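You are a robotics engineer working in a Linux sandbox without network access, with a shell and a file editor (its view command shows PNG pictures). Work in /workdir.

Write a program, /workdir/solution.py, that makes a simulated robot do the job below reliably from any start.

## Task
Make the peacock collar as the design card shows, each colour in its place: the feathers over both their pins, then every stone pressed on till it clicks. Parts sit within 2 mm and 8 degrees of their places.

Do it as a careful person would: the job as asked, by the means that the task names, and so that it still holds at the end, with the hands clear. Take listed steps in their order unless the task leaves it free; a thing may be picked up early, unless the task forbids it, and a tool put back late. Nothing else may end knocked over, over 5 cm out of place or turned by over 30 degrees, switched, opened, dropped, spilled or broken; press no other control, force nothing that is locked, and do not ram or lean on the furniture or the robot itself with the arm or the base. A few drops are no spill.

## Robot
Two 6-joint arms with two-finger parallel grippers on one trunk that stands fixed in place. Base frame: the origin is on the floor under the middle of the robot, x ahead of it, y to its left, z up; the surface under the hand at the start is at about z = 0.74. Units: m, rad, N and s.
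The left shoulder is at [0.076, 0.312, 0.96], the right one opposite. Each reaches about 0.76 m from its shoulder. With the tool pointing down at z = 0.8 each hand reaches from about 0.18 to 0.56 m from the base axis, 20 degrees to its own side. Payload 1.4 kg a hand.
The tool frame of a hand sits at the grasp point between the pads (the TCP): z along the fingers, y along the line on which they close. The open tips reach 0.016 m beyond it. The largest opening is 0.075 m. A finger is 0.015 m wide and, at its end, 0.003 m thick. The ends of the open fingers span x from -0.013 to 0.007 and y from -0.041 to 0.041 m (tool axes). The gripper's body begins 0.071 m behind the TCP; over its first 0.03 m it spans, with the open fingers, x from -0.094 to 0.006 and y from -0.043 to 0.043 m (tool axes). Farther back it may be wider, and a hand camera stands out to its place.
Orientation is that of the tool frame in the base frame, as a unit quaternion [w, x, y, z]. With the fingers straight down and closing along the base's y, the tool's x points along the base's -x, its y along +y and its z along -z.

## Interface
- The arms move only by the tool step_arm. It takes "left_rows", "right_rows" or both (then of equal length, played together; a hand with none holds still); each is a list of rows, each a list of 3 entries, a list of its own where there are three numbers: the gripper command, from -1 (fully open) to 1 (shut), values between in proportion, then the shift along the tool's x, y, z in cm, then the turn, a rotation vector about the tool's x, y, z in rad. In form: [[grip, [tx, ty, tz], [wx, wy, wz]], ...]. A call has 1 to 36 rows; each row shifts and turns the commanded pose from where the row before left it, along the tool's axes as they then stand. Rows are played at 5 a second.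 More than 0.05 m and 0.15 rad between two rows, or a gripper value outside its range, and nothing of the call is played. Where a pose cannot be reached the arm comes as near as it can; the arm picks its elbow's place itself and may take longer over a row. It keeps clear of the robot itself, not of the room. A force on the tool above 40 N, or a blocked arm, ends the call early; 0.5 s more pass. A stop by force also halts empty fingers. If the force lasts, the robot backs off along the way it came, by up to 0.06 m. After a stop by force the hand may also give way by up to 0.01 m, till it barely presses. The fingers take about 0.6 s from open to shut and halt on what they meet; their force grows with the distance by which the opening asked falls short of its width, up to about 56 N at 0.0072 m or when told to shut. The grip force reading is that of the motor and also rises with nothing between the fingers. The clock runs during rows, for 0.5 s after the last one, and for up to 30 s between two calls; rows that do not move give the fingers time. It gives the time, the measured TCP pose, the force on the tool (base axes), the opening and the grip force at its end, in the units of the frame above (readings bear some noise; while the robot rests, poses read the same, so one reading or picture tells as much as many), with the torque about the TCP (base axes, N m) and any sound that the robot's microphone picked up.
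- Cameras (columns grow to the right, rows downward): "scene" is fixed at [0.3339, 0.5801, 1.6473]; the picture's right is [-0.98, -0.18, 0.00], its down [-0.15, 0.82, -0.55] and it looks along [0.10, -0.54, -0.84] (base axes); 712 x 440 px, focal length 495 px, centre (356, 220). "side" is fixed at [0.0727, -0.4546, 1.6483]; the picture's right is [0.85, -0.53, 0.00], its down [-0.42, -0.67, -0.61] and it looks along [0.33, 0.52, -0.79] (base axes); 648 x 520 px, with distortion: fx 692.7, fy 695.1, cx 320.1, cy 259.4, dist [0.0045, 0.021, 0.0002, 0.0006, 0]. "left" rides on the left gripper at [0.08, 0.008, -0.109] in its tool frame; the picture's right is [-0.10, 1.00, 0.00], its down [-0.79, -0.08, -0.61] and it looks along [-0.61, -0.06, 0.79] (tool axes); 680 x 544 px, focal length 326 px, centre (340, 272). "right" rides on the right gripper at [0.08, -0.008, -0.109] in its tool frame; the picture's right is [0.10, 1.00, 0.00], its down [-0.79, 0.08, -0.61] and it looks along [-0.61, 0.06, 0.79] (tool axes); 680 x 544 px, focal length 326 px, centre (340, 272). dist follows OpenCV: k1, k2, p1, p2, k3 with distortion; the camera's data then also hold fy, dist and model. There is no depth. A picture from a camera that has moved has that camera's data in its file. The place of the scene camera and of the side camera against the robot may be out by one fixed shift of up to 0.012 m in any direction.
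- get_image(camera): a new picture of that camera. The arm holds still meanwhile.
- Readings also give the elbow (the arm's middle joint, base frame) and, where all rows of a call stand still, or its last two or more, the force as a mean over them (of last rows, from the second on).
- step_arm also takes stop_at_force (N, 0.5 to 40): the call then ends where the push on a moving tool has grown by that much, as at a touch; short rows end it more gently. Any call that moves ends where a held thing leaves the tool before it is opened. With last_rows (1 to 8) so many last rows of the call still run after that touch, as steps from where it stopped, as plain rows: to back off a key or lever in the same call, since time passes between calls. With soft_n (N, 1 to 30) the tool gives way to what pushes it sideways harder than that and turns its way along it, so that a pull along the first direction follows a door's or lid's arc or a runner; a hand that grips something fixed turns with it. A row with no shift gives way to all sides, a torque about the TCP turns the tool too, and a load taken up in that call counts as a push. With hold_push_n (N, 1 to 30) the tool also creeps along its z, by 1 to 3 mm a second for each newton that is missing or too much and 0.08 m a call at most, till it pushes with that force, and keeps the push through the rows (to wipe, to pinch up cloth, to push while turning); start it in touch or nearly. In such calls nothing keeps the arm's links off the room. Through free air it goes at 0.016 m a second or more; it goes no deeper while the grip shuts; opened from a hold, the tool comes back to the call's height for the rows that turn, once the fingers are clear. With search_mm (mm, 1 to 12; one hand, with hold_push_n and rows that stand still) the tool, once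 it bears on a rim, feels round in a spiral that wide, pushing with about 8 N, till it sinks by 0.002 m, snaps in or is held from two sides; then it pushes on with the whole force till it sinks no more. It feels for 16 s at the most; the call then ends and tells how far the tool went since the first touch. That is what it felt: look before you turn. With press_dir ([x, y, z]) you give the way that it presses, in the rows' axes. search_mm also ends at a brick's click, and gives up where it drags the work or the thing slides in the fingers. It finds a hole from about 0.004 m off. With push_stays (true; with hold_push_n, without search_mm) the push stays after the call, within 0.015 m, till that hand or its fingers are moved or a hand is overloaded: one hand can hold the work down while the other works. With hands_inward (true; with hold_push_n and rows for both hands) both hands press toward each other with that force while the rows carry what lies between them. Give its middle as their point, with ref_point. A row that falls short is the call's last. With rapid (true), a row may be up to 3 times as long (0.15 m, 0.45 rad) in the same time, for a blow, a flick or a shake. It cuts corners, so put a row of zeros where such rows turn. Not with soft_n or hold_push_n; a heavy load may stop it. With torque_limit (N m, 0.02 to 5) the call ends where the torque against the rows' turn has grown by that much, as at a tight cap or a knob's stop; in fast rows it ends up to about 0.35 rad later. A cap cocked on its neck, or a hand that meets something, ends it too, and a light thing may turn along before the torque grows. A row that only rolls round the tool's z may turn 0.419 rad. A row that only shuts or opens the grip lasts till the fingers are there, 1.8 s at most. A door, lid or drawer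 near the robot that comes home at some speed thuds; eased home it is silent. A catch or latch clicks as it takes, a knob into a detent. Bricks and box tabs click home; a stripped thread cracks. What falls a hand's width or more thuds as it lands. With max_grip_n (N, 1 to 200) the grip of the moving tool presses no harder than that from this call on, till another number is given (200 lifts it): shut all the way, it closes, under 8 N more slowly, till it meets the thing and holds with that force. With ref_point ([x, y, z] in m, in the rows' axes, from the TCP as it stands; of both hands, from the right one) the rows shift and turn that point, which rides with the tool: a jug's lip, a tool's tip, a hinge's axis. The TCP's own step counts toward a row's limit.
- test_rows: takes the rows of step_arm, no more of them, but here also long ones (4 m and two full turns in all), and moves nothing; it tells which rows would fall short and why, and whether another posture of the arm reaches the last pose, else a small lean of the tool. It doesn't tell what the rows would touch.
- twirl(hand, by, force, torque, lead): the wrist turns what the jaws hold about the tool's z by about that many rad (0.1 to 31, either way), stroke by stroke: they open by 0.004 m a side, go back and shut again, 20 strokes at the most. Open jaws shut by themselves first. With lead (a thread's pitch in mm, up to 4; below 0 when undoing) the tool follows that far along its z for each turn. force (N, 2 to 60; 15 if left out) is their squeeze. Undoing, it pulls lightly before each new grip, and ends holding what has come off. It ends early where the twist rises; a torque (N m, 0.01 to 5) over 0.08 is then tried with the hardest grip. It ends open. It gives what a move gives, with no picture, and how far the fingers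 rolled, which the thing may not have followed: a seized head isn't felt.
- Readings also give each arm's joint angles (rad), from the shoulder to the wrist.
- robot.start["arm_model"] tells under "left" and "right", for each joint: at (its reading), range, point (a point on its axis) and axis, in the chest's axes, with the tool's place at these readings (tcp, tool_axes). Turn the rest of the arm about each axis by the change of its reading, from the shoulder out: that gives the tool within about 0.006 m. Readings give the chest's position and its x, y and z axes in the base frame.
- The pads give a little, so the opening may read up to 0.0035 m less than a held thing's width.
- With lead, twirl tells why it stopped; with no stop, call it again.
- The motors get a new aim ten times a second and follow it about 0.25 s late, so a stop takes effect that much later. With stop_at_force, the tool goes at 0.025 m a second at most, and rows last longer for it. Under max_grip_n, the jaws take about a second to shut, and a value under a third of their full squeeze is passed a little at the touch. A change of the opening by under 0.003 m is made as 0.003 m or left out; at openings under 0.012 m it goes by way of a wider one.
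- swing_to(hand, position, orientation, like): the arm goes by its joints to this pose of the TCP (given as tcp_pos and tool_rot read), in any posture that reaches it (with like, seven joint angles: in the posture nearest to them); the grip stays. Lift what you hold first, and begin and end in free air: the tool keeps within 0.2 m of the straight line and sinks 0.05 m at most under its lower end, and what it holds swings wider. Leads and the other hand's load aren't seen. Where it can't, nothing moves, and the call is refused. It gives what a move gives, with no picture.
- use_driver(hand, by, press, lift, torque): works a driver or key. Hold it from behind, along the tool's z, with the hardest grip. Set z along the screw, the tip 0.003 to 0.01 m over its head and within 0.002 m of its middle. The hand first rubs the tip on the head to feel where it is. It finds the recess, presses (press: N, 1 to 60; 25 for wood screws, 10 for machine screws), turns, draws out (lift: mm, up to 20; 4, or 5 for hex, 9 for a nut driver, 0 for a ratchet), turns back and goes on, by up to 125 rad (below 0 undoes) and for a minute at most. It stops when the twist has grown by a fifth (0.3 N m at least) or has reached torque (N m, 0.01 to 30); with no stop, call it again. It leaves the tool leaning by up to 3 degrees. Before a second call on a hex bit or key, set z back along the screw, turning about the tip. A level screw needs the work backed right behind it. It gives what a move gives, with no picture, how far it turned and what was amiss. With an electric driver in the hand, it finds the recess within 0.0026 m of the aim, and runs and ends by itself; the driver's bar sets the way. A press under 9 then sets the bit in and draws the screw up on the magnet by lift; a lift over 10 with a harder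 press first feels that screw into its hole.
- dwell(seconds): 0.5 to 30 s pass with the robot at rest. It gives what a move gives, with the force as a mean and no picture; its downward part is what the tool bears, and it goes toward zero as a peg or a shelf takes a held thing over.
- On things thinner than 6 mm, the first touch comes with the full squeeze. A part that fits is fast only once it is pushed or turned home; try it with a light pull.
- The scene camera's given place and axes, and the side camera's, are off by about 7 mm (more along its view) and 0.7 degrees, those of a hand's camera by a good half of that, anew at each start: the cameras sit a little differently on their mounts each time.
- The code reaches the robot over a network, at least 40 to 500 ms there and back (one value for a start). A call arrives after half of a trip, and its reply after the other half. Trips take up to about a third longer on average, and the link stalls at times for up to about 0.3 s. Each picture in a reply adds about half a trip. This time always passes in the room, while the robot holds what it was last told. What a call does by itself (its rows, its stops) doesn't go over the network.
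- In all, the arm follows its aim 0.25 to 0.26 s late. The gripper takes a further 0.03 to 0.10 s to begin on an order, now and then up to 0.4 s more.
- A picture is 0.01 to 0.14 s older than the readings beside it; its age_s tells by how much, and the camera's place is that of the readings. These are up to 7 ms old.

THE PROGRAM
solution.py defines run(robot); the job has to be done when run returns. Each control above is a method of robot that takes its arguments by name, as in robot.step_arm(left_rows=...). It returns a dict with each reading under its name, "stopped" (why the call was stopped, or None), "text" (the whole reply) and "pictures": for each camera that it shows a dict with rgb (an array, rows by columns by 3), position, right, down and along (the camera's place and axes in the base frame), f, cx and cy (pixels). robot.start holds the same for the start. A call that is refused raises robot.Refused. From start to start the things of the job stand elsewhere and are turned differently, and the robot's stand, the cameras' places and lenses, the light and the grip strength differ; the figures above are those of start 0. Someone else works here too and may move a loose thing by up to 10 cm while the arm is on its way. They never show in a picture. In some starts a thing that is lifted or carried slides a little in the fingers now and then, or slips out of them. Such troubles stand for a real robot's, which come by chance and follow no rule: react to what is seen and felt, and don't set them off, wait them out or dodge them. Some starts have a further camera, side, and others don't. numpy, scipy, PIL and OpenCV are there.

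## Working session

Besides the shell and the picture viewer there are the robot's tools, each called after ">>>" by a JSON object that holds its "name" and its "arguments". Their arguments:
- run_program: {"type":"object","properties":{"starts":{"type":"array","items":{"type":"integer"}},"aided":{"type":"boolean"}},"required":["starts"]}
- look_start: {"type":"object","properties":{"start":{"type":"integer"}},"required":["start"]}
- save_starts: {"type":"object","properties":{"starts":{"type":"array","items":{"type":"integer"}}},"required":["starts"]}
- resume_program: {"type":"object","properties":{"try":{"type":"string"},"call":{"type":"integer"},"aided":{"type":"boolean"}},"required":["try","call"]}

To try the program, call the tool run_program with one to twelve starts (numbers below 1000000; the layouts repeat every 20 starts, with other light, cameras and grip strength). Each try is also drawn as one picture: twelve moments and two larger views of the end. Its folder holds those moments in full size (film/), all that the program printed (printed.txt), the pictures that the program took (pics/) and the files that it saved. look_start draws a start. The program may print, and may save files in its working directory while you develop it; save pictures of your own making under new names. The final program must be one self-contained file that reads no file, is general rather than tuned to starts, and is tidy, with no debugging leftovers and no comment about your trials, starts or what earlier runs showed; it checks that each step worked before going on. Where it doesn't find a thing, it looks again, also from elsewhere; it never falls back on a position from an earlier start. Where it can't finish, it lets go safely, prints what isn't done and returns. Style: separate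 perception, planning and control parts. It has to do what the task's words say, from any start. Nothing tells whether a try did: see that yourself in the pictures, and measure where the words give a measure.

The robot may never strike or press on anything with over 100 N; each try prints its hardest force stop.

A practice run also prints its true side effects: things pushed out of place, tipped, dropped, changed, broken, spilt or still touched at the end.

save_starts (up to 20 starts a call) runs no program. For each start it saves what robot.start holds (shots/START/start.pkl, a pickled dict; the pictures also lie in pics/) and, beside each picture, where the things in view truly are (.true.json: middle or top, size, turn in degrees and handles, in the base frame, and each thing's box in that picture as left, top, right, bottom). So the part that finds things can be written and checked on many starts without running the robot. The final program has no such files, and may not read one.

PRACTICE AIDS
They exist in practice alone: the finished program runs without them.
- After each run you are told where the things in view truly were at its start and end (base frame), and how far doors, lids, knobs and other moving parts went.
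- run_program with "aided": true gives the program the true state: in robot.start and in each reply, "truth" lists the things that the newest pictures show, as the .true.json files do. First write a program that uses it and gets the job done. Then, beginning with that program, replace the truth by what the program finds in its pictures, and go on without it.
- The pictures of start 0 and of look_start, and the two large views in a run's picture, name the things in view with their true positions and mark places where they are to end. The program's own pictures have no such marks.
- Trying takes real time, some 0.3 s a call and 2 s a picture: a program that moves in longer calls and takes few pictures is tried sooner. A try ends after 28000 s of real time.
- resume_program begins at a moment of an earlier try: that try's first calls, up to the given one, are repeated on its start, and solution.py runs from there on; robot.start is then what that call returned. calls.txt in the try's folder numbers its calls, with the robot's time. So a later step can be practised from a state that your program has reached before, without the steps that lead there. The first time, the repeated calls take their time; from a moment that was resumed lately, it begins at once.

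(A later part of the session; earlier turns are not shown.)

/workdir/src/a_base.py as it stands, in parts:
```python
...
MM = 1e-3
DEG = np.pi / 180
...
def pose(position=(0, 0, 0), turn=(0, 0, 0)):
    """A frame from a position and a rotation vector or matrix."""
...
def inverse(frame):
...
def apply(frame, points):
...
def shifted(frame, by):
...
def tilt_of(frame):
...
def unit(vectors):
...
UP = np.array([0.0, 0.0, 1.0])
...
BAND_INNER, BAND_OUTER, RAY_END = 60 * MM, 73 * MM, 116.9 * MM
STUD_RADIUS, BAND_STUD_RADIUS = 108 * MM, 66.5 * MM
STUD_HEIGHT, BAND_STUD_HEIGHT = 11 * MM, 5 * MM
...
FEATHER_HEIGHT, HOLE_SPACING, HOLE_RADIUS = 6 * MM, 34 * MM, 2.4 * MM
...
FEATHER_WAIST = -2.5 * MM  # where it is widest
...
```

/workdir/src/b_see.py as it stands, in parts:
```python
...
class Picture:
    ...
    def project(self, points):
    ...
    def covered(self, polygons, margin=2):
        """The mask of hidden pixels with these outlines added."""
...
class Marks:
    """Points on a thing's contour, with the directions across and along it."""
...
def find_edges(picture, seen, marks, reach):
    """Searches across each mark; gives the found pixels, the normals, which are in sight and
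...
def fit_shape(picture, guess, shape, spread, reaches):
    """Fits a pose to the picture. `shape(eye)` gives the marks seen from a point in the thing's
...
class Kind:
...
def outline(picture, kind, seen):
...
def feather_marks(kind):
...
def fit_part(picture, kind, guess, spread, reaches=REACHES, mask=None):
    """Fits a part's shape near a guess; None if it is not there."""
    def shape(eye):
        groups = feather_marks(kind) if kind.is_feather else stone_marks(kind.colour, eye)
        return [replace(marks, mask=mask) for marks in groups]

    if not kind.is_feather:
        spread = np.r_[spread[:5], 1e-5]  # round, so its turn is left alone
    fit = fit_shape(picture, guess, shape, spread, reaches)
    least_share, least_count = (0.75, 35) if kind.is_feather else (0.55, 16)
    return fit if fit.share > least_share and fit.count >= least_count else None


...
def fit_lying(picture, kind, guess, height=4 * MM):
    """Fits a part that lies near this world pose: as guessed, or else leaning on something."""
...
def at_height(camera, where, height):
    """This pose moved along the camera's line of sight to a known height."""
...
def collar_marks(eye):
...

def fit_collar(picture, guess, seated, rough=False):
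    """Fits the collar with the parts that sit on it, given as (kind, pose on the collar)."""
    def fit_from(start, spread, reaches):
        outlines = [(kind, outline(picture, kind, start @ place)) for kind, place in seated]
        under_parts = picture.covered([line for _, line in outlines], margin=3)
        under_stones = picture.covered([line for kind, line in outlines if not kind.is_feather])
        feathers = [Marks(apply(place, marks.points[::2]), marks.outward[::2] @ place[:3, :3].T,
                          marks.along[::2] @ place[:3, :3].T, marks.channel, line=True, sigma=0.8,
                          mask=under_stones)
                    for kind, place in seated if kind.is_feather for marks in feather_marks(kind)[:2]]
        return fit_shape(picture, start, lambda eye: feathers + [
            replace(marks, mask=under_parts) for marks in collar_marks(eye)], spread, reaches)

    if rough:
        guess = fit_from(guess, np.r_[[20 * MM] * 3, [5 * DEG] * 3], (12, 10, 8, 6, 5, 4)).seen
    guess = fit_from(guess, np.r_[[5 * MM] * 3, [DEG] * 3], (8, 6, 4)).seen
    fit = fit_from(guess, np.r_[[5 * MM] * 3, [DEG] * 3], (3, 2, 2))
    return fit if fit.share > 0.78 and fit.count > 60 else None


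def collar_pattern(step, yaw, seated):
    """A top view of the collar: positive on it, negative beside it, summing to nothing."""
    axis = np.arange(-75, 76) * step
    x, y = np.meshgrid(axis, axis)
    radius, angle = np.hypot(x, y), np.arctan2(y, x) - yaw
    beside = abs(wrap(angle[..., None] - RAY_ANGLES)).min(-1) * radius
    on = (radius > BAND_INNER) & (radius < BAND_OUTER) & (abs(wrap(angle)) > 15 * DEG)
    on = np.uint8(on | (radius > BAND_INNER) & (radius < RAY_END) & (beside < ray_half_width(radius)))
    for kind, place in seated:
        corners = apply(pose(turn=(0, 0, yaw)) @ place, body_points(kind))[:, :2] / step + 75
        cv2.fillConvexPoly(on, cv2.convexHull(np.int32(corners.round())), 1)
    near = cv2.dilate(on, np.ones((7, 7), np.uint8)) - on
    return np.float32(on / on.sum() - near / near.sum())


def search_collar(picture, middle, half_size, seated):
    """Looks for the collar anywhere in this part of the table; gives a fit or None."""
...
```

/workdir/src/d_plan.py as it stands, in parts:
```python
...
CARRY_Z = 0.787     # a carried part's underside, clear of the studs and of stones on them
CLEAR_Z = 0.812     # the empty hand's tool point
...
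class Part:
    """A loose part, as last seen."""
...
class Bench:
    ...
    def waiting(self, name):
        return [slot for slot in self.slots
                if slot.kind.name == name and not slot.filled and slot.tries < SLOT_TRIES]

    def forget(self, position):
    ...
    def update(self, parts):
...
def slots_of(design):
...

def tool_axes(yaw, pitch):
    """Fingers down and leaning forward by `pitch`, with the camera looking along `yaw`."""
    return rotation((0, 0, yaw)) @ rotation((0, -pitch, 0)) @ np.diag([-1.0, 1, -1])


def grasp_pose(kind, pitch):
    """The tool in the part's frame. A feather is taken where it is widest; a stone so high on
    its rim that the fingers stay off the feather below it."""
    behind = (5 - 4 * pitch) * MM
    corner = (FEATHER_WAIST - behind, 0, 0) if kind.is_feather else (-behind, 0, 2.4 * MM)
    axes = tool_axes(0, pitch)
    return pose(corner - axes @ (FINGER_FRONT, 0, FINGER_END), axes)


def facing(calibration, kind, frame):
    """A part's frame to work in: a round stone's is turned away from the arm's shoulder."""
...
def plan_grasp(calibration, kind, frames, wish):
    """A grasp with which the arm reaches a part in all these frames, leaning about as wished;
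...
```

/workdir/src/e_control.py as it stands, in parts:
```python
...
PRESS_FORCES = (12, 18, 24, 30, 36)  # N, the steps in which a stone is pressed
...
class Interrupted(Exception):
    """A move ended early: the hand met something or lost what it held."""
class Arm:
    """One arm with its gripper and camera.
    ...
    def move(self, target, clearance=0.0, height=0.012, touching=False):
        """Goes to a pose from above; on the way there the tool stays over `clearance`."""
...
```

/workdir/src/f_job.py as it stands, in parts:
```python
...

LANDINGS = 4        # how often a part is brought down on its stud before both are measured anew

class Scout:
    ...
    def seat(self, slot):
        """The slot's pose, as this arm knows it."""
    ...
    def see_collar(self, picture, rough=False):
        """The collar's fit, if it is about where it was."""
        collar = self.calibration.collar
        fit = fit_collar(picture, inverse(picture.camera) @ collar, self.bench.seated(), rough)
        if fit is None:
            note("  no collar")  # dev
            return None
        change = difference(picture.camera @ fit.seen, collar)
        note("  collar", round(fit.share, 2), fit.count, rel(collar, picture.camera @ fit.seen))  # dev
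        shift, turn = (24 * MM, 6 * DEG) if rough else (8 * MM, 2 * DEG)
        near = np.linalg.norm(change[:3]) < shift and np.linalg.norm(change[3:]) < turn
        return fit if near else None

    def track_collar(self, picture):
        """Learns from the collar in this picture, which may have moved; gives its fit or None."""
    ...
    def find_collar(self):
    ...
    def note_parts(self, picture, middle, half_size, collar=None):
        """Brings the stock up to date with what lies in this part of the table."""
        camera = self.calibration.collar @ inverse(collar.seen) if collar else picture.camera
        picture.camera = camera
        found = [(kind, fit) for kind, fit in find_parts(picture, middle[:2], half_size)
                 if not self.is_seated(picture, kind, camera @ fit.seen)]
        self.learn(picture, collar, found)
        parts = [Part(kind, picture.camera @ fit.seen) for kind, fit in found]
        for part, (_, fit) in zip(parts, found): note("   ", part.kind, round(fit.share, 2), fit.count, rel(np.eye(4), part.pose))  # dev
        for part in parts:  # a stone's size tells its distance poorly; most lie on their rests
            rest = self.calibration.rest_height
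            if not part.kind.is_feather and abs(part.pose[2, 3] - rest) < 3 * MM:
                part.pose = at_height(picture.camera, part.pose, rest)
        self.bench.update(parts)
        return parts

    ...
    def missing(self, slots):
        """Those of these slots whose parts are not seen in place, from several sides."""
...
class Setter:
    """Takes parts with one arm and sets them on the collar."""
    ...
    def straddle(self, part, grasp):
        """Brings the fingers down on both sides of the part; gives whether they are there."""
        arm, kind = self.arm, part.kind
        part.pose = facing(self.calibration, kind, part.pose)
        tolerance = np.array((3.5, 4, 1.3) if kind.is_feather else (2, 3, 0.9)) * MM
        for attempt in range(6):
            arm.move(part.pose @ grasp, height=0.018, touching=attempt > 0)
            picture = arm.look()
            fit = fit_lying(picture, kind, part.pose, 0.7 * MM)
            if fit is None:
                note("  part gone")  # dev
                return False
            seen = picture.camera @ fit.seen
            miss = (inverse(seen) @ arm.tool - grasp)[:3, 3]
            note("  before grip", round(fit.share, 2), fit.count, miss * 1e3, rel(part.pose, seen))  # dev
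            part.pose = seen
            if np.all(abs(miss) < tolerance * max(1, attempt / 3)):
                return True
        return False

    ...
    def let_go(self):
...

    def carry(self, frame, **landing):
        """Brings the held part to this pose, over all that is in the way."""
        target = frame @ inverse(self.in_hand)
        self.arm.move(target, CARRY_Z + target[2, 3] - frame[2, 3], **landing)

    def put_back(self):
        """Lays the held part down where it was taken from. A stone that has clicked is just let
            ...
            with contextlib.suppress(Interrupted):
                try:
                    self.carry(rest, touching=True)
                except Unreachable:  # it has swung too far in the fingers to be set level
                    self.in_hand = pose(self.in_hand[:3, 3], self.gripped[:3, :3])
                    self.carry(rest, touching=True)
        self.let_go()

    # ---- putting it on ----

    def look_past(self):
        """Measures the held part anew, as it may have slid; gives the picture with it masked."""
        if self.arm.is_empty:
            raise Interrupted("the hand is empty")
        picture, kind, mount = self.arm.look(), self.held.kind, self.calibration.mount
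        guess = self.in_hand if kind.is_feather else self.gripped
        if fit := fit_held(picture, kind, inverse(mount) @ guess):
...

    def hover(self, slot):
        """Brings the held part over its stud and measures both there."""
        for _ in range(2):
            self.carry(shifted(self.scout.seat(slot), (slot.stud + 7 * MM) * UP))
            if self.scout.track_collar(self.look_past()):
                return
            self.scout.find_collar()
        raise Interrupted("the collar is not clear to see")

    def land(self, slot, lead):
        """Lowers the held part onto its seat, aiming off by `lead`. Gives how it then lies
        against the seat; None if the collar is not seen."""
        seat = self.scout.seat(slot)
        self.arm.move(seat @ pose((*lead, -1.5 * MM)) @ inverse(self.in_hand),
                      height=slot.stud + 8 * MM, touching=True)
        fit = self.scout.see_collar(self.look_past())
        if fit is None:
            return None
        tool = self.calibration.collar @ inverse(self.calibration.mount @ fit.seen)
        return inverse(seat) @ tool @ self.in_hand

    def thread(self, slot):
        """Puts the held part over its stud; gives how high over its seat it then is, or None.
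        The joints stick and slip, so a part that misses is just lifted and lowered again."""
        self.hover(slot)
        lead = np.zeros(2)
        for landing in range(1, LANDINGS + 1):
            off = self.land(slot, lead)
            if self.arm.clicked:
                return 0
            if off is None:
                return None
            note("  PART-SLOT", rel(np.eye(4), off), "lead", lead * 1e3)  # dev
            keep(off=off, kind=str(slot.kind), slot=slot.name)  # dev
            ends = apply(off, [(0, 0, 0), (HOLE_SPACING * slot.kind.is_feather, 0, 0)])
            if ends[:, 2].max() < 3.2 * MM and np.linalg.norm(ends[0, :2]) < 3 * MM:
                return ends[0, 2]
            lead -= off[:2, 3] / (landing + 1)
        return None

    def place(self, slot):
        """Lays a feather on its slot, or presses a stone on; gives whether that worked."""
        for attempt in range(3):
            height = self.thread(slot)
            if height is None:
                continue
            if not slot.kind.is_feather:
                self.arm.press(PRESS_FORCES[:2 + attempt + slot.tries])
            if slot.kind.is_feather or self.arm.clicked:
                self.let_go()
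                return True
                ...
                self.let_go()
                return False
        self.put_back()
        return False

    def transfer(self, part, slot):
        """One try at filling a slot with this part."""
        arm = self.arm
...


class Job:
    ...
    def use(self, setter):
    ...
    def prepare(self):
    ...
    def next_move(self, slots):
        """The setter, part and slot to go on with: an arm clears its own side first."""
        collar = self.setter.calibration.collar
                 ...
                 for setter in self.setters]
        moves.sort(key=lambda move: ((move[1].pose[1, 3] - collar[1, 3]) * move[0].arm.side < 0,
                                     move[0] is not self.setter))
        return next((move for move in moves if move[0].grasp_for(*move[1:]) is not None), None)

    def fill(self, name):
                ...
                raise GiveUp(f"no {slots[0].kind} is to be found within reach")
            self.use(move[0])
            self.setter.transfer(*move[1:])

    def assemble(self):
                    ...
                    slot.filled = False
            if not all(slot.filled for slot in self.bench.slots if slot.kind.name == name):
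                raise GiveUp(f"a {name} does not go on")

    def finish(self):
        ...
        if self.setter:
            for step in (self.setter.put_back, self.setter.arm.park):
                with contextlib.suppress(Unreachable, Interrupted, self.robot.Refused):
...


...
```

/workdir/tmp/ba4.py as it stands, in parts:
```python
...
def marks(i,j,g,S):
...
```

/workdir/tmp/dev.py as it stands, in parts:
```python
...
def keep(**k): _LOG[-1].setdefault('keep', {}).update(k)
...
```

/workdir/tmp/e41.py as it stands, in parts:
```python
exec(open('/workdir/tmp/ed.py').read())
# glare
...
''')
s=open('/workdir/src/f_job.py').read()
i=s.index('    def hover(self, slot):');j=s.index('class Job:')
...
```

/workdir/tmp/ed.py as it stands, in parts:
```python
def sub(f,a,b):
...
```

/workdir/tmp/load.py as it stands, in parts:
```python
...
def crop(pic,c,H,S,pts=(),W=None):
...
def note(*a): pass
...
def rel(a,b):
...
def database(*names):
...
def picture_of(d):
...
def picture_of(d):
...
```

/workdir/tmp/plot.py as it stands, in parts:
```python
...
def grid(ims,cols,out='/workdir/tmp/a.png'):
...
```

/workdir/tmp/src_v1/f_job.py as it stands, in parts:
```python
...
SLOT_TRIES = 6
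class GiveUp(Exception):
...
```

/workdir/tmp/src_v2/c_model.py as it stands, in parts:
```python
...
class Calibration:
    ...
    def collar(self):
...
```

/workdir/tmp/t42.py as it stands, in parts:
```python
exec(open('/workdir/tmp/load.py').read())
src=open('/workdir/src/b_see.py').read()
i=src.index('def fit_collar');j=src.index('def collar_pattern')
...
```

View /workdir/tmp/a.png

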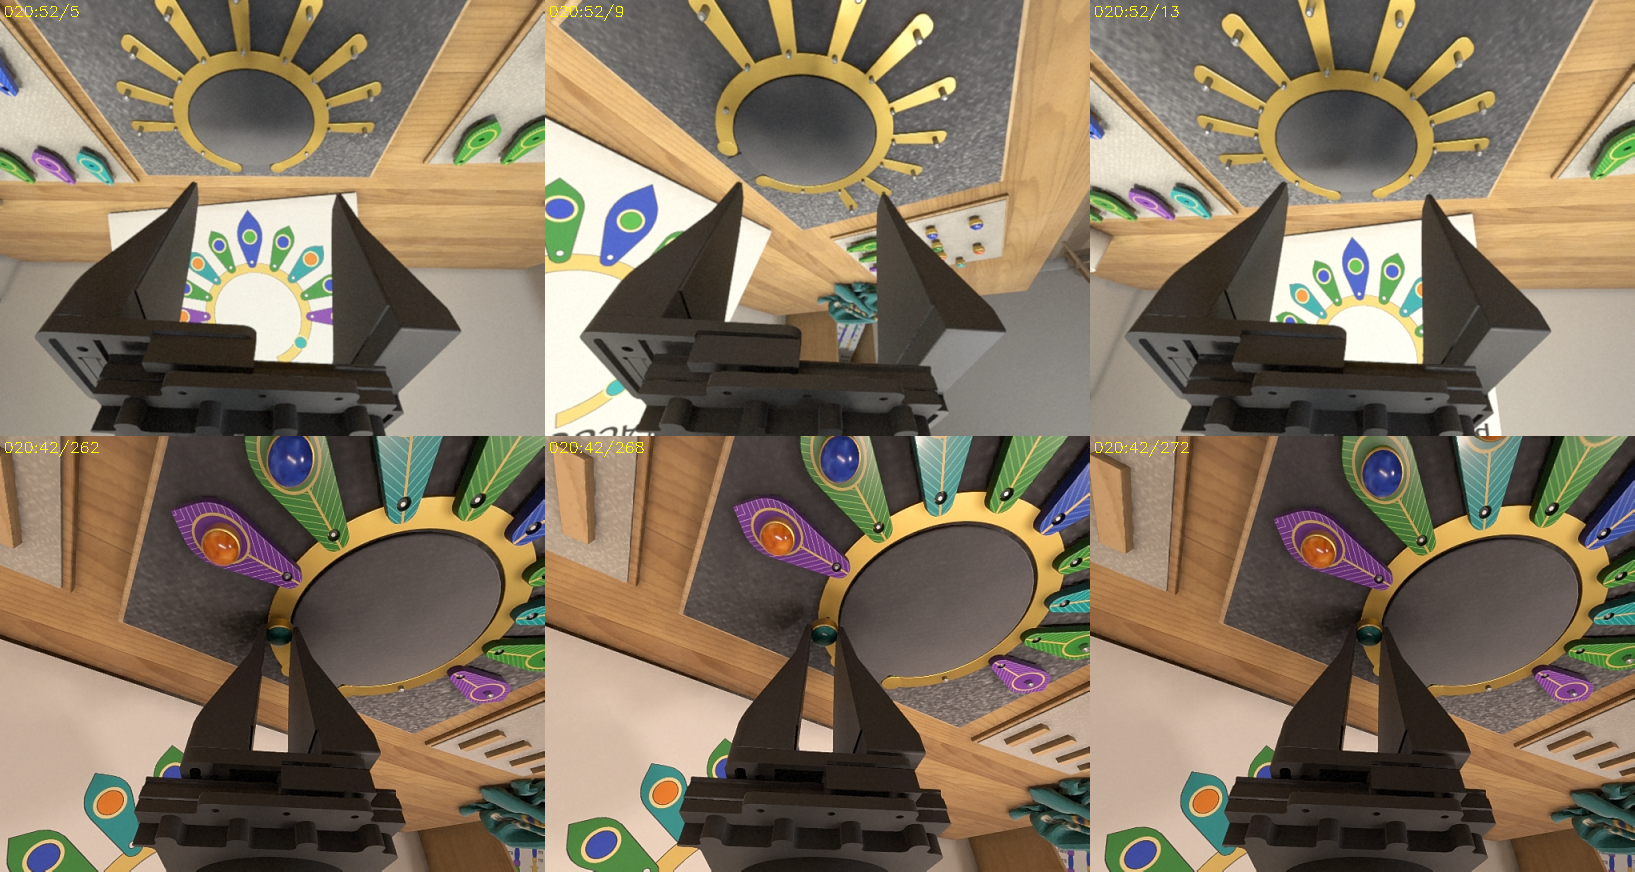

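```bash
cd /workdir && for s in 42 52 43 55; do python3 tmp/replay2.py 020:$s | tail -1; done; cat > tmp/t45.py <<'E'
exec(open('/workdir/tmp/load.py').read())
src=open('/workdir/src/b_see.py').read()
i=src.index('def fit_collar');j=src.index('def collar_pattern')
exec(src[i:j].replace('return fit if fit.share > 0.78 and fit.count > 60 else None','return fit'))
ims=[]
for d in database('020:42','020:52'):
    if d['id'] in ('020:42/262','020:42/264','020:42/268','020:52/5','020:52/9','020:52/13','020:52/19'):
        p=picture_of(d)
        if d['held']:
            k=Kind(*d['held']);f=d['fits'][0];p.hidden=p.covered([outline(p,k,f['seen'])],3)
        seated=[(s.kind,s.place) for i,s in enumerate(slots_of([Kind(*x) for x in d['design']])) if i in d['filled']] if d['design'] else []
        c=d['collars'][0];g=c['guess'];fit=fit_collar(p,g,seated,c['rough']);print(d['id'],fit.share,fit.count,rel(g,fit.seen))
        if not seated:
            f2=search_collar(p,d['collar'][:2,3],(0.06,0.06),seated);print('   search',f2 and (f2.share,f2.count,rel(g,f2.seen)))
        pts=[];outl=p.covered([outline(p,k,fit.seen@pl) for k,pl in seated],3)
        for m in collar_marks(inverse(fit.seen)[:3,3]):
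            m.mask=outl
            fo,no,ins,good=find_edges(p,fit.seen,m,2);px=p.project(apply(fit.seen,m.points));miss=abs(((fo-px)*no).sum(1))
            pts+=[(px[good&(miss<0.8)],(0,255,0)),(px[ins&~(good&(miss<0.8))],(0,0,255))]
        if d['id'] in ('020:42/262','020:42/264'): ims.append(crop(p,(490,190),140,2.4,pts,W=185))
grid(ims,2)
E
python3 tmp/t45.py
```

```text
020:42 419 419
020:52 384 384
020:43 576 576
020:55 419 419
020:42/262 0.5594713656387665 127 [ 2.9   2.83 -0.22  0.1  -0.68 -0.41]
020:42/264 0.9427312775330396 214 [ 1.04  0.15  0.07 -0.26  0.02  0.01]
020:42/268 0.28193832599118945 64 [ 0.86  0.42 -1.21  2.42  0.48  0.23]
020:52/5 0.34595959595959597 137 [-16.77  -6.84  17.13   3.46   2.47   0.32]
   search (np.float64(0.965), 386, array([ -4.83, -13.65,  -1.41,  -1.2 ,   0.21,  -0.21]))
020:52/9 0.22627737226277372 93 [ 2.35 -2.24 -7.23 -3.21  5.6  -1.94]
   search (np.float64(0.9817708333333334), 377, array([ -1.38, -12.57,  -0.35,  -0.13,  -2.06,  -0.03]))
020:52/13 0.30073349633251834 123 [-9.1  -8.97  8.73  2.38  2.86 -1.45]
   search (np.float64(0.9754901960784313), 398, array([ -5.1 , -13.42,  -1.51,  -0.75,   0.47,  -0.19]))
020:52/19 0.15706806282722513 30 [  7.67   7.07  -6.92   1.39 -11.08  -1.1 ]
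   search (np.float64(0.9875), 158, array([-25.12, -19.38,  -7.33,  -1.25,  -0.13,   0.08]))
```

View /workdir/tmp/a.png

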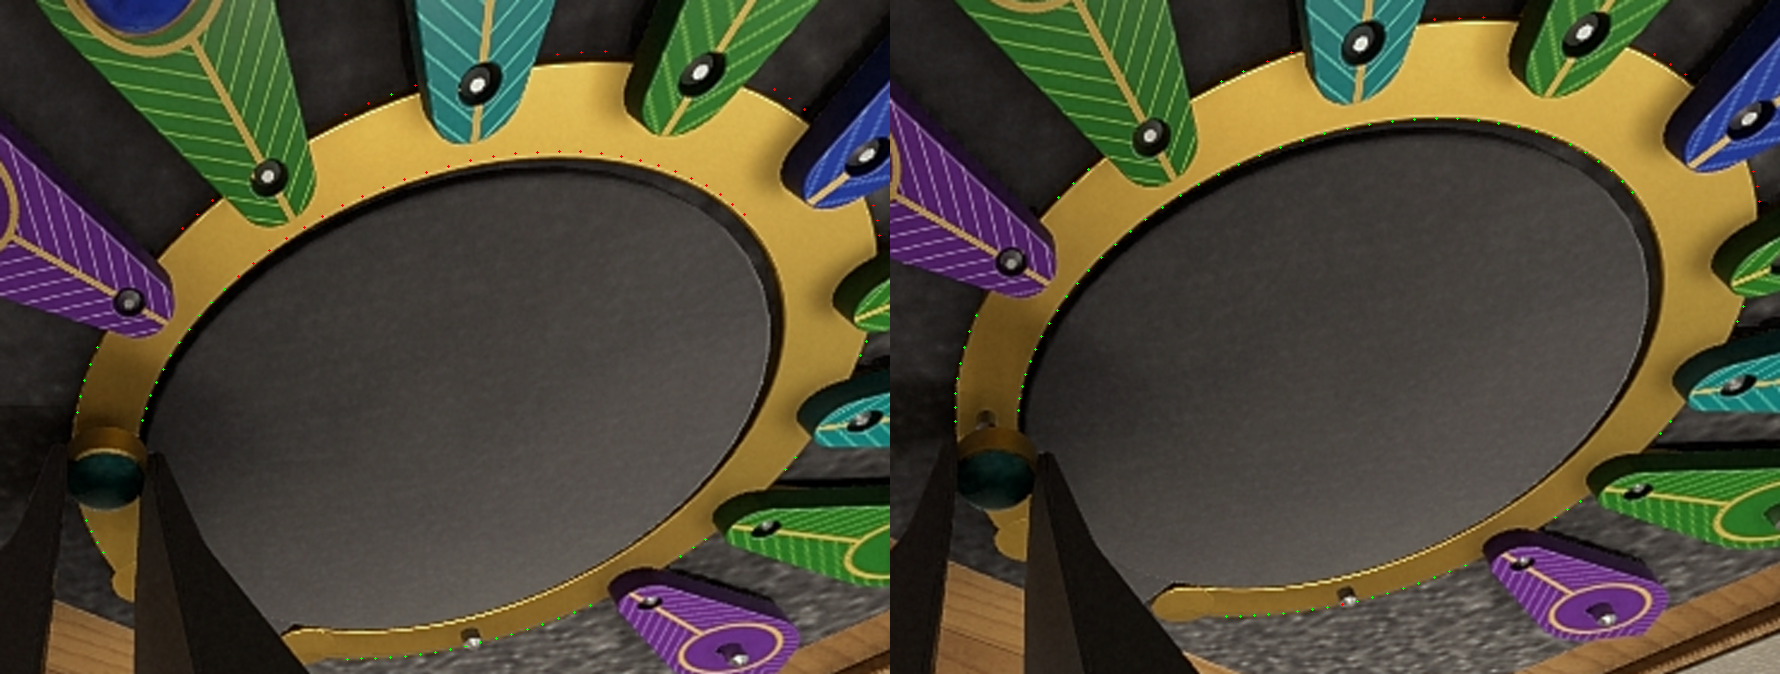

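```bash
cd /workdir && cat > tmp/t46.py <<'E'
exec(open('/workdir/tmp/load.py').read())
import time
def make(plan_rough,plan,coarse_channel=None):
    def fit_collar(picture, guess, seated, rough=False):
        def fit_from(start, spread, reaches, with_feathers):
            outlines = [(kind, outline(picture, kind, start @ place)) for kind, place in seated]
            under_parts = picture.covered([line for _, line in outlines], margin=3)
            under_stones = picture.covered([line for kind, line in outlines if not kind.is_feather])
            feathers = [Marks(apply(place, marks.points[::2]), marks.outward[::2] @ place[:3, :3].T,
                              marks.along[::2] @ place[:3, :3].T, with_feathers, line=True, sigma=0.8,
                              mask=under_stones)
                        for kind, place in seated if kind.is_feather and with_feathers for marks in feather_marks(kind)[:2]]
            return fit_shape(picture, start, lambda eye: feathers + [
                replace(marks, mask=under_parts) for marks in collar_marks(eye)], spread, reaches)
        for mm,deg,reaches,wf in (plan_rough if rough else [])+plan:
            fit=fit_from(guess,np.r_[[mm*MM]*3,[deg*DEG]*3],reaches,wf);guess=fit.seen
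        return fit if fit.share > 0.78 and fit.count > 60 else None
    return fit_collar
V={'V0':make([(20,5,(12,10,8,6,5,4),'red')],[(5,1,(8,6,4),'red'),(5,1,(3,2,2),'red')]),
   'V1':make([(20,2,(20,16,12,10,8,6),None)],[(5,1,(12,9,6),None),(5,1,(6,4,3,2,2),'red')]),
   'V2':make([(20,2,(20,16,12,10,8,6),'gold')],[(5,1,(12,9,6,4),'gold'),(5,1,(3,2,2),'red')]),
}
if len(sys.argv)>1: V=eval(sys.argv[1])
rng=np.random.default_rng(0);res={k:[] for k in V};n=0
for d in database('020:42','020:52','018:35','018:30'):
    c=[c for c in d['collars'] if c['seen'] is not None]
    if not c or d['by']=='view' and not d['design']: continue
    n+=1
    if n%3: continue
    p=picture_of(d)
    if d['held'] and d['fits']:
        k=Kind(*d['held']);f=d['fits'][0];p.hidden=p.covered([outline(p,k,f['seen'] if f['seen'] is not None else f['guess'])],3)
    seated=[(s.kind,s.place) for i,s in enumerate(slots_of([Kind(*x) for x in d['design']])) if i in d['filled']]
    t=c[-1]['seen']
    for rough,mm,deg in ((False,3.5,0.7),(True,8,1.5)):
        u=unit(rng.normal(size=3)*(1,1,0.5))*mm*MM;g=t@pose(u,rng.normal(size=3)*deg*DEG*(0.5,0.5,1))
        for k,f in V.items():
            r=f(p,g,seated,rough);e=r and np.linalg.norm(rel(t,r.seen)[:3])
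            res[k].append((rough,len(seated)>4,0 if r is None else 1 if e<0.5 else 2))
for k,r in res.items():
    r=np.array(r);print(k,[ (ro,se,np.bincount(r[(r[:,0]==ro)&(r[:,1]==se),2],minlength=3).tolist()) for ro in (0,1) for se in (0,1)])
E
time python3 tmp/t46.py
```

```text
V0 [(0, 0, [0, 25, 0]), (0, 1, [8, 52, 2]), (1, 0, [4, 21, 0]), (1, 1, [20, 42, 0])]
V1 [(0, 0, [0, 25, 0]), (0, 1, [1, 61, 0]), (1, 0, [2, 23, 0]), (1, 1, [15, 47, 0])]
V2 [(0, 0, [0, 25, 0]), (0, 1, [0, 62, 0]), (1, 0, [0, 25, 0]), (1, 1, [3, 59, 0])]
real	0m47.949s
user	0m47.986s
sys	0m0.092s
```

```bash
cd /workdir && cp -r src tmp/src_v3 && cat > tmp/e42.py <<'E'
exec(open('/workdir/tmp/ed.py').read())
s=open('/workdir/src/b_see.py').read()
i=s.index('def fit_collar');j=s.index('def collar_pattern')
s=s[:i]+'''def fit_collar(picture, guess, seated, rough=False):
    """Fits the collar with the parts that sit on it, given as (kind, pose on the collar). The
    feathers' lines are sharpest in red, but only their gold tells them from the barbs."""
    def fit_from(start, shift, turn, reaches, channel):
        outlines = [(kind, outline(picture, kind, start @ place)) for kind, place in seated]
        under_parts = picture.covered([line for _, line in outlines], margin=3)
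        under_stones = picture.covered([line for kind, line in outlines if not kind.is_feather])
        feathers = [
            Marks(apply(place, marks.points[::2]), marks.outward[::2] @ place[:3, :3].T,
                  marks.along[::2] @ place[:3, :3].T, channel, line=True, sigma=0.8,
                  mask=under_stones)
            for kind, place in seated if kind.is_feather for marks in feather_marks(kind)[:2]]

        def shape(eye):
            return feathers + [replace(marks, mask=under_parts) for marks in collar_marks(eye)]

        return fit_shape(picture, start, shape, np.repeat((shift, turn), 3), reaches)

    if rough:
        guess = fit_from(guess, 20 * MM, 2 * DEG, (20, 16, 12, 10, 8, 6), "gold").seen
    guess = fit_from(guess, 5 * MM, DEG, (12, 9, 6, 4), "gold").seen
    fit = fit_from(guess, 5 * MM, DEG, (3, 2, 2), "red")
    return fit if fit.share > 0.78 and fit.count > 60 else None


'''+s[j:]
open('/workdir/src/b_see.py','w').write(s)
sub('a','''STUD_RADIUS, BAND_STUD_RADIUS =''','''FORM_RADIUS = 58.5 * MM  # the flat form that the band lies round; its top is level with the band's
STUD_RADIUS, BAND_STUD_RADIUS =''')
sub('d','''        return [slot for slot in self.slots
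                if slot.kind.name == name and not slot.filled and slot.tries < SLOT_TRIES]
''','''        return [slot for slot in self.slots if slot.kind.name == name and not slot.filled]
''')
sub('d','''    its rim that the fingers stay off the feather below it."""
    behind = (5 - 4 * pitch) * MM
    corner = (FEATHER_WAIST - behind, 0, 0) if kind.is_feather else (-behind, 0, 2.4 * MM)
''','''    its rim that the fingers stay off what lies below it, also when the collar gives."""
    behind = (5 - 6.5 * pitch) * MM
    corner = (FEATHER_WAIST - behind, 0, 0) if kind.is_feather else (-behind, 0, 2.9 * MM)
''')
sub('d','''def tool_axes(yaw, pitch):''','''def is_on_form(frame, collar):
    return np.linalg.norm(frame[:2, 3] - collar[:2, 3]) < FORM_RADIUS


def tool_axes(yaw, pitch):''')
sub('f','''        collar = self.calibration.collar
        fit = fit_collar(picture, inverse(picture.camera) @ collar, self.bench.seated(), rough)
        if fit is None:
''','''        collar, seated = self.calibration.collar, self.bench.seated()
        fit = fit_collar(picture, inverse(picture.camera) @ collar, seated, rough)
        if fit is None and rough:
            fit = search_collar(picture, collar[:2, 3], (0.04, 0.04), seated)
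        if fit is None:
''')
sub('f','''(24 * MM, 6 * DEG) if rough''','''(40 * MM, 8 * DEG) if rough''')
sub('f','''        for part in parts:  # a stone's size tells its distance poorly; most lie on their rests
            rest = self.calibration.rest_height
            if not part.kind.is_feather and abs(part.pose[2, 3] - rest) < 3 * MM:
                part.pose = at_height(picture.camera, part.pose, rest)
''','''        for part in parts:  # a stone's size tells its distance less well than what it lies on
            on_form = is_on_form(part.pose, self.calibration.collar)
            height = self.calibration.collar[2, 3] if on_form else self.calibration.rest_height
            if not part.kind.is_feather and (on_form or abs(part.pose[2, 3] - height) < 3.5 * MM):
                part.pose = at_height(picture.camera, part.pose, height)
''')
sub('f','''        part.pose = facing(self.calibration, kind, part.pose)
        tolerance''','''        expected = part.pose = facing(self.calibration, kind, part.pose)
        tolerance''')
sub('f','''fit_lying(picture, kind, part.pose, 0.7 * MM)''','''fit_lying(picture, kind, expected, 0.7 * MM)''')
sub('f','''miss * 1e3, rel(part.pose, seen))''','''miss * 1e3, rel(expected, seen))''')
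s=open('/workdir/src/f_job.py').read()
i=s.index('    def carry(self');j=s.index('    # ---- putting it on')
s=s[:i]+'''    def put_down(self):
        """Lays the held part down, to be taken anew: a feather where it came from, a stone on the
        form, where it settles upright. One that has clicked would lift the collar, and is let go."""
        if self.held is None:
            return
        if not (self.arm.is_empty or self.arm.clicked):
            kind, spot = self.held.kind, self.held.pose
            if not kind.is_feather:
                spot = facing(self.calibration, kind, self.calibration.collar @ pose(FORM_SPOT))
            pitch = np.pi - tilt_of(self.gripped)
            grasp = plan_grasp(self.calibration, kind, [spot], pitch)
            if grasp is None:
                spot, grasp = self.held.pose, inverse(self.gripped)
            self.bench.update([Part(kind, spot)])
            with contextlib.suppress(Interrupted):
                self.arm.move(shifted(spot @ grasp, -MM * UP), CLEAR_Z, touching=True)
        self.let_go()

'''+s[j:]
i=s.index('    def hover(self');j=s.index('    def land(self')
s=s[:i]+'''    def hover(self, slot):
        """Brings the held part over its stud and measures both there."""
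        for _ in range(2):
            frame = shifted(self.scout.seat(slot), (slot.stud + 7 * MM) * UP)
            target = frame @ inverse(self.in_hand)
            self.arm.move(target, CARRY_Z + target[2, 3] - frame[2, 3])
            if self.scout.track_collar(self.look_past()):
                return
            self.scout.find_collar()
        raise Interrupted("the collar is not clear to see")

'''+s[j:]
i=s.index('    def thread(self');j=s.index('    def transfer(self')
s=s[:i]+'''    def thread(self, slot, gap):
        """Puts the held part over its stud, down to this gap; gives whether that worked. The
        joints stick and slip, so a part that misses is just lifted and lowered again."""
        self.hover(slot)
        lead = np.zeros(2)
        for landing in range(1, LANDINGS + 1):
            off = self.land(slot, lead)
            if self.arm.clicked or off is None:
                return self.arm.clicked
            note("  PART-SLOT", rel(np.eye(4), off), "lead", lead * 1e3)  # dev
            keep(off=off, kind=str(slot.kind), slot=slot.name)  # dev
            ends = apply(off, [(0, 0, 0), (HOLE_SPACING * slot.kind.is_feather, 0, 0)])
            if ends[:, 2].max() < gap and np.linalg.norm(ends[0, :2]) < 5 * MM:
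                return True
            lead -= off[:2, 3] / (landing + 1)
        return False

    def place(self, slot):
        """Lays a feather on its slot, or presses a stone on; gives whether that worked."""
        is_feather = slot.kind.is_feather
        gaps = (3.2, 3.2, 3.2, 3.2) if is_feather else (2.3, 2.7, 3.1)
        threaded = any(self.thread(slot, gap * MM) for gap in gaps)
        if threaded and not is_feather:
            self.arm.press(PRESS_FORCES[:2 + slot.tries])
        if self.arm.clicked or threaded and is_feather:
            self.let_go()
            return True
        self.put_down()
        return False

'''+s[j:]
s=s.replace('self.put_back()','self.put_down()').replace('self.setter.put_back','self.setter.put_down')
open('/workdir/src/f_job.py','w').write(s)
sub('f','''LANDINGS = 4 ''','''FORM_SPOT = (-0.03, 0, 0)  # where in the collar's frame a stone is laid down between two grips
LANDINGS = 4 ''')
sub('f','''        """The setter, part and slot to go on with: an arm clears its own side first."""''',
'''        """The setter, part and slot to go on with: first the form is cleared, then each arm's own
        side."""''')
sub('f','''        moves.sort(key=lambda move: ((move[1].pose[1, 3] - collar[1, 3]) * move[0].arm.side < 0,
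                                     move[0] is not self.setter))
''','''
        def rank(move):
            setter, part, slot = move
            on_form = is_on_form(part.pose, collar)
            where = collar @ slot.place if on_form else part.pose
            across = (where[1, 3] - collar[1, 3]) * setter.arm.side < 0
            return not on_form, across, setter is not self.setter

        moves.sort(key=rank)
''')
sub('f','''            self.use(move[0])
            self.setter.transfer(*move[1:])
''','''            setter, part, slot = move
            if slot.tries == SLOT_TRIES:
                raise GiveUp(f"the {slot} does not go on")
            self.use(setter)
            setter.transfer(part, slot)
''')
sub('f','''            if not all(slot.filled for slot in self.bench.slots if slot.kind.name == name):
                raise GiveUp(f"a {name} does not go on")
''','')
E
python3 tmp/e42.py && ./build.sh && cat > tmp/x31.py <<'E'
class Job(Job):
    """stones only; every stone's first press is left out, so it is put down and taken anew"""
    def assemble(self):
        self.prepare()
        real=Arm.press
        def press(arm,forces):
            if len(forces)>3: real(arm,forces)
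        Arm.press=press
        S=self.bench.slots
        self.bench.slots=[S[0],S[8],S[9],S[17],S[18],S[19]]
        fail=set()
        thread=Setter.thread
        def t2(s,slot,gap): return False if slot is S[0] and slot.tries==1 else thread(s,slot,gap)
        Setter.thread=t2
        self.fill('feather');self.fill('stone')
        print('missing',self.setter.scout.missing(self.bench.slots))
E
./build.sh tmp/x31.py
```

```text
(no output)
```

>>> {"name": "run_program", "arguments": {"starts": [55,52,43,48], "aided": true}}

```text
start 55: the program ran to its end; ended at 331 s after 196 calls; force stops 0; side effects: none; picture: runs/021_start55/film.png
truly, at the start (base frame, m): large feather drop middle [0.394, -0.215, 0.758], turned 178.0 degrees; feather drop middle [0.527, 0.259, 0.758], turned -173.0 degrees; feather drop middle [0.534, -0.317, 0.758], turned 178.0 degrees; feather drop middle [0.514, 0.363, 0.758], turned -173.0 degrees; feather drop middle [0.538, -0.213, 0.758], turned 178.0 degrees; feather drop middle [0.533, 0.208, 0.758], turned -173.0 degrees; feather drop middle [0.532, -0.368, 0.758], turned 178.0 degrees; feather drop middle [0.52, 0.312, 0.758], turned -173.0 degrees; feather drop middle [0.536, -0.264, 0.758], turned 178.0 degrees; snap stone middle [0.431, 0.249, 0.76], turned 97.0 degrees; snap stone middle [0.382, 0.193, 0.76], turned 97.0 degrees; snap stone middle [0.437, -0.312, 0.76], turned 88.0 degrees; snap stone middle [0.371, 0.287, 0.76], turned 97.0 degrees; snap stone middle [0.381, -0.36, 0.76], turned 88.0 degrees; snap stone middle [0.437, 0.199, 0.76], turned 97.0 degrees; snap stone middle [0.384, -0.265, 0.76], turned 88.0 degrees
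truly, at the end (base frame, m): large feather drop middle [0.393, -0.216, 0.758], turned 178.0 degrees; feather drop middle [0.526, 0.259, 0.758], turned -173.0 degrees; feather drop middle [0.533, -0.318, 0.758], turned 178.0 degrees; feather drop middle [0.513, 0.363, 0.758], turned -173.0 degrees; feather drop middle [0.537, -0.213, 0.758], turned 178.0 degrees; feather drop middle [0.532, 0.208, 0.758], turned -173.0 degrees; feather drop middle [0.531, -0.369, 0.758], turned 178.0 degrees; feather drop middle [0.497, 0.083, 0.762], turned 90.0 degrees; feather drop middle [0.498, -0.113, 0.762], turned -90.0 degrees; snap stone middle [0.43, 0.249, 0.76], turned 97.0 degrees; snap stone middle [0.382, 0.193, 0.76], turned 97.0 degrees; snap stone middle [0.437, -0.312, 0.76], turned 88.0 degrees; snap stone middle [0.37, 0.287, 0.76], turned 97.0 degrees; snap stone middle [0.38, -0.36, 0.76], turned 88.0 degrees; snap stone middle [0.436, 0.199, 0.76], turned 97.0 degrees; snap stone middle [0.383, -0.265, 0.76], turned 88.0 degrees
missing []
The collar is finished.

start 52: the program ran to its end; ended at 382 s after 234 calls; force stops 0; side effects: none; picture: runs/021_start52/film.png
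truly, at the start (base frame, m): large feather drop middle [0.475, -0.267, 0.758], turned 179.0 degrees; feather drop middle [0.569, 0.213, 0.758], turned -178.0 degrees; feather drop middle [0.617, -0.366, 0.758], turned 179.0 degrees; feather drop middle [0.565, 0.318, 0.758], turned -178.0 degrees; feather drop middle [0.618, -0.261, 0.758], turned 179.0 degrees; feather drop middle [0.571, 0.162, 0.758], turned -178.0 degrees; feather drop middle [0.616, -0.417, 0.758], turned 179.0 degrees; feather drop middle [0.567, 0.267, 0.758], turned -178.0 degrees; feather drop middle [0.617, -0.312, 0.758], turned 179.0 degrees; snap stone middle [0.472, 0.211, 0.76], turned 92.0 degrees; snap stone middle [0.419, 0.159, 0.76], turned 92.0 degrees; snap stone middle [0.52, -0.362, 0.76], turned 89.0 degrees; snap stone middle [0.416, 0.254, 0.76], turned 92.0 degrees; snap stone middle [0.465, -0.411, 0.76], turned 89.0 degrees; snap stone middle [0.474, 0.161, 0.76], turned 92.0 degrees; snap stone middle [0.466, -0.316, 0.76], turned 89.0 degrees
truly, at the end (base frame, m): large feather drop middle [0.474, -0.267, 0.758], turned 179.0 degrees; feather drop middle [0.569, 0.213, 0.758], turned -178.0 degrees; feather drop middle [0.616, -0.366, 0.758], turned 179.0 degrees; feather drop middle [0.564, 0.318, 0.758], turned -178.0 degrees; feather drop middle [0.618, -0.261, 0.758], turned 179.0 degrees; feather drop middle [0.571, 0.162, 0.758], turned -178.0 degrees; feather drop middle [0.615, -0.417, 0.758], turned 179.0 degrees; feather drop middle [0.547, 0.034, 0.762], turned 92.0 degrees; feather drop middle [0.549, -0.164, 0.762], turned -89.0 degrees; snap stone middle [0.472, 0.211, 0.76], turned 92.0 degrees; snap stone middle [0.419, 0.159, 0.76], turned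 92.0 degrees; snap stone middle [0.52, -0.362, 0.76], turned 89.0 degrees; snap stone middle [0.415, 0.254, 0.76], turned 92.0 degrees; snap stone middle [0.464, -0.412, 0.76], turned 89.0 degrees; snap stone middle [0.474, 0.161, 0.76], turned 92.0 degrees; snap stone middle [0.465, -0.317, 0.76], turned 89.0 degrees
missing []
The collar is finished.

start 43: the program ran to its end; ended at 329 s after 212 calls; force stops 0; side effects: none; picture: runs/021_start43/film.png
truly, at the start (base frame, m): large feather drop middle [0.283, -0.187, 0.758], turned -176.0 degrees; feather drop middle [0.44, 0.276, 0.758], turned 178.0 degrees; feather drop middle [0.433, -0.274, 0.758], turned -176.0 degrees; feather drop middle [0.443, 0.381, 0.758], turned 178.0 degrees; feather drop middle [0.426, -0.17, 0.758], turned -176.0 degrees; feather drop middle [0.439, 0.225, 0.758], turned 178.0 degrees; feather drop middle [0.437, -0.325, 0.758], turned -176.0 degrees; feather drop middle [0.442, 0.33, 0.758], turned 178.0 degrees; feather drop middle [0.429, -0.22, 0.758], turned -176.0 degrees; snap stone middle [0.344, 0.281, 0.76], turned 88.0 degrees; snap stone middle [0.288, 0.232, 0.76], turned 88.0 degrees; snap stone middle [0.337, -0.279, 0.76], turned 94.0 degrees; snap stone middle [0.29, 0.327, 0.76], turned 88.0 degrees; snap stone middle [0.285, -0.332, 0.76], turned 94.0 degrees; snap stone middle [0.343, 0.231, 0.76], turned 88.0 degrees; snap stone middle [0.279, -0.238, 0.76], turned 94.0 degrees
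truly, at the end (base frame, m): large feather drop middle [0.283, -0.187, 0.758], turned -176.0 degrees; feather drop middle [0.44, 0.276, 0.758], turned 178.0 degrees; feather drop middle [0.433, -0.275, 0.758], turned -176.0 degrees; feather drop middle [0.443, 0.381, 0.758], turned 178.0 degrees; feather drop middle [0.426, -0.17, 0.758], turned -176.0 degrees; feather drop middle [0.439, 0.225, 0.758], turned 178.0 degrees; feather drop middle [0.436, -0.325, 0.758], turned -176.0 degrees; feather drop middle [0.396, 0.134, 0.762], turned 91.0 degrees; feather drop middle [0.399, -0.063, 0.762], turned -89.0 degrees; snap stone middle [0.344, 0.28, 0.76], turned 89.0 degrees; snap stone middle [0.287, 0.232, 0.76], turned 88.0 degrees; snap stone middle [0.336, -0.279, 0.76], turned 94.0 degrees; snap stone middle [0.29, 0.327, 0.76], turned 88.0 degrees; snap stone middle [0.285, -0.333, 0.76], turned 94.0 degrees; snap stone middle [0.342, 0.23, 0.76], turned 89.0 degrees; snap stone middle [0.279, -0.238, 0.76], turned 94.0 degrees
missing []
The collar is finished.

start 48: the program ran to its end; ended at 354 s after 211 calls; force stops 0; side effects: none; picture: runs/021_start48/film.png
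truly, at the start (base frame, m): large feather drop middle [0.308, -0.339, 0.758], turned -175.0 degrees; feather drop middle [0.46, 0.143, 0.758], turned 175.0 degrees; feather drop middle [0.459, -0.424, 0.758], turned -175.0 degrees; feather drop middle [0.468, 0.248, 0.758], turned 175.0 degrees; feather drop middle [0.45, -0.319, 0.758], turned -175.0 degrees; feather drop middle [0.456, 0.093, 0.758], turned 175.0 degrees; feather drop middle [0.463, -0.475, 0.758], turned -175.0 degrees; feather drop middle [0.464, 0.197, 0.758], turned 175.0 degrees; feather drop middle [0.455, -0.37, 0.758], turned -175.0 degrees; snap stone middle [0.364, 0.153, 0.76], turned 85.0 degrees; snap stone middle [0.305, 0.108, 0.76], turned 85.0 degrees; snap stone middle [0.363, -0.43, 0.76], turned 95.0 degrees; snap stone middle [0.313, 0.202, 0.76], turned 85.0 degrees; snap stone middle [0.312, -0.484, 0.76], turned 95.0 degrees; snap stone middle [0.36, 0.103, 0.76], turned 85.0 degrees; snap stone middle [0.304, -0.39, 0.76], turned 95.0 degrees
truly, at the end (base frame, m): large feather drop middle [0.308, -0.339, 0.758], turned -175.0 degrees; feather drop middle [0.459, 0.144, 0.758], turned 176.0 degrees; feather drop middle [0.459, -0.424, 0.758], turned -175.0 degrees; feather drop middle [0.468, 0.248, 0.758], turned 176.0 degrees; feather drop middle [0.45, -0.319, 0.758], turned -175.0 degrees; feather drop middle [0.456, 0.093, 0.758], turned 176.0 degrees; feather drop middle [0.463, -0.474, 0.758], turned -175.0 degrees; feather drop middle [0.398, -0.016, 0.762], turned 92.0 degrees; feather drop middle [0.399, -0.213, 0.762], turned -89.0 degrees; snap stone middle [0.363, 0.153, 0.76], turned 86.0 degrees; snap stone middle [0.305, 0.107, 0.76], turned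 86.0 degrees; snap stone middle [0.362, -0.43, 0.76], turned 95.0 degrees; snap stone middle [0.312, 0.202, 0.76], turned 86.0 degrees; snap stone middle [0.312, -0.484, 0.76], turned 95.0 degrees; snap stone middle [0.36, 0.103, 0.76], turned 86.0 degrees; snap stone middle [0.304, -0.389, 0.76], turned 95.0 degrees
missing []
The collar is finished.
```

```bash
cd /workdir && ./build.sh && wc -l src/*.py solution.py && ls runs | tail -8 && cat build.sh
```

```text
   132 src/a_base.py
   557 src/b_see.py
   126 src/c_model.py
   135 src/d_plan.py
   233 src/e_control.py
   447 src/f_job.py
  1659 solution.py
  3289 total
020_start46
020_start48
020_start52
020_start55
021_start43
021_start48
021_start52
021_start55
#!/bin/bash
# build.sh [final | experiment file]
cd /workdir
if [ "$1" = final ]; then cat src/[a-f]_*.py | grep -v '# dev$' > solution.py
else cat src/[a-f]_*.py $1 tmp/dev.py > solution.py; fi
python3 -m py_compile solution.py; rm -rf __pycache__
```

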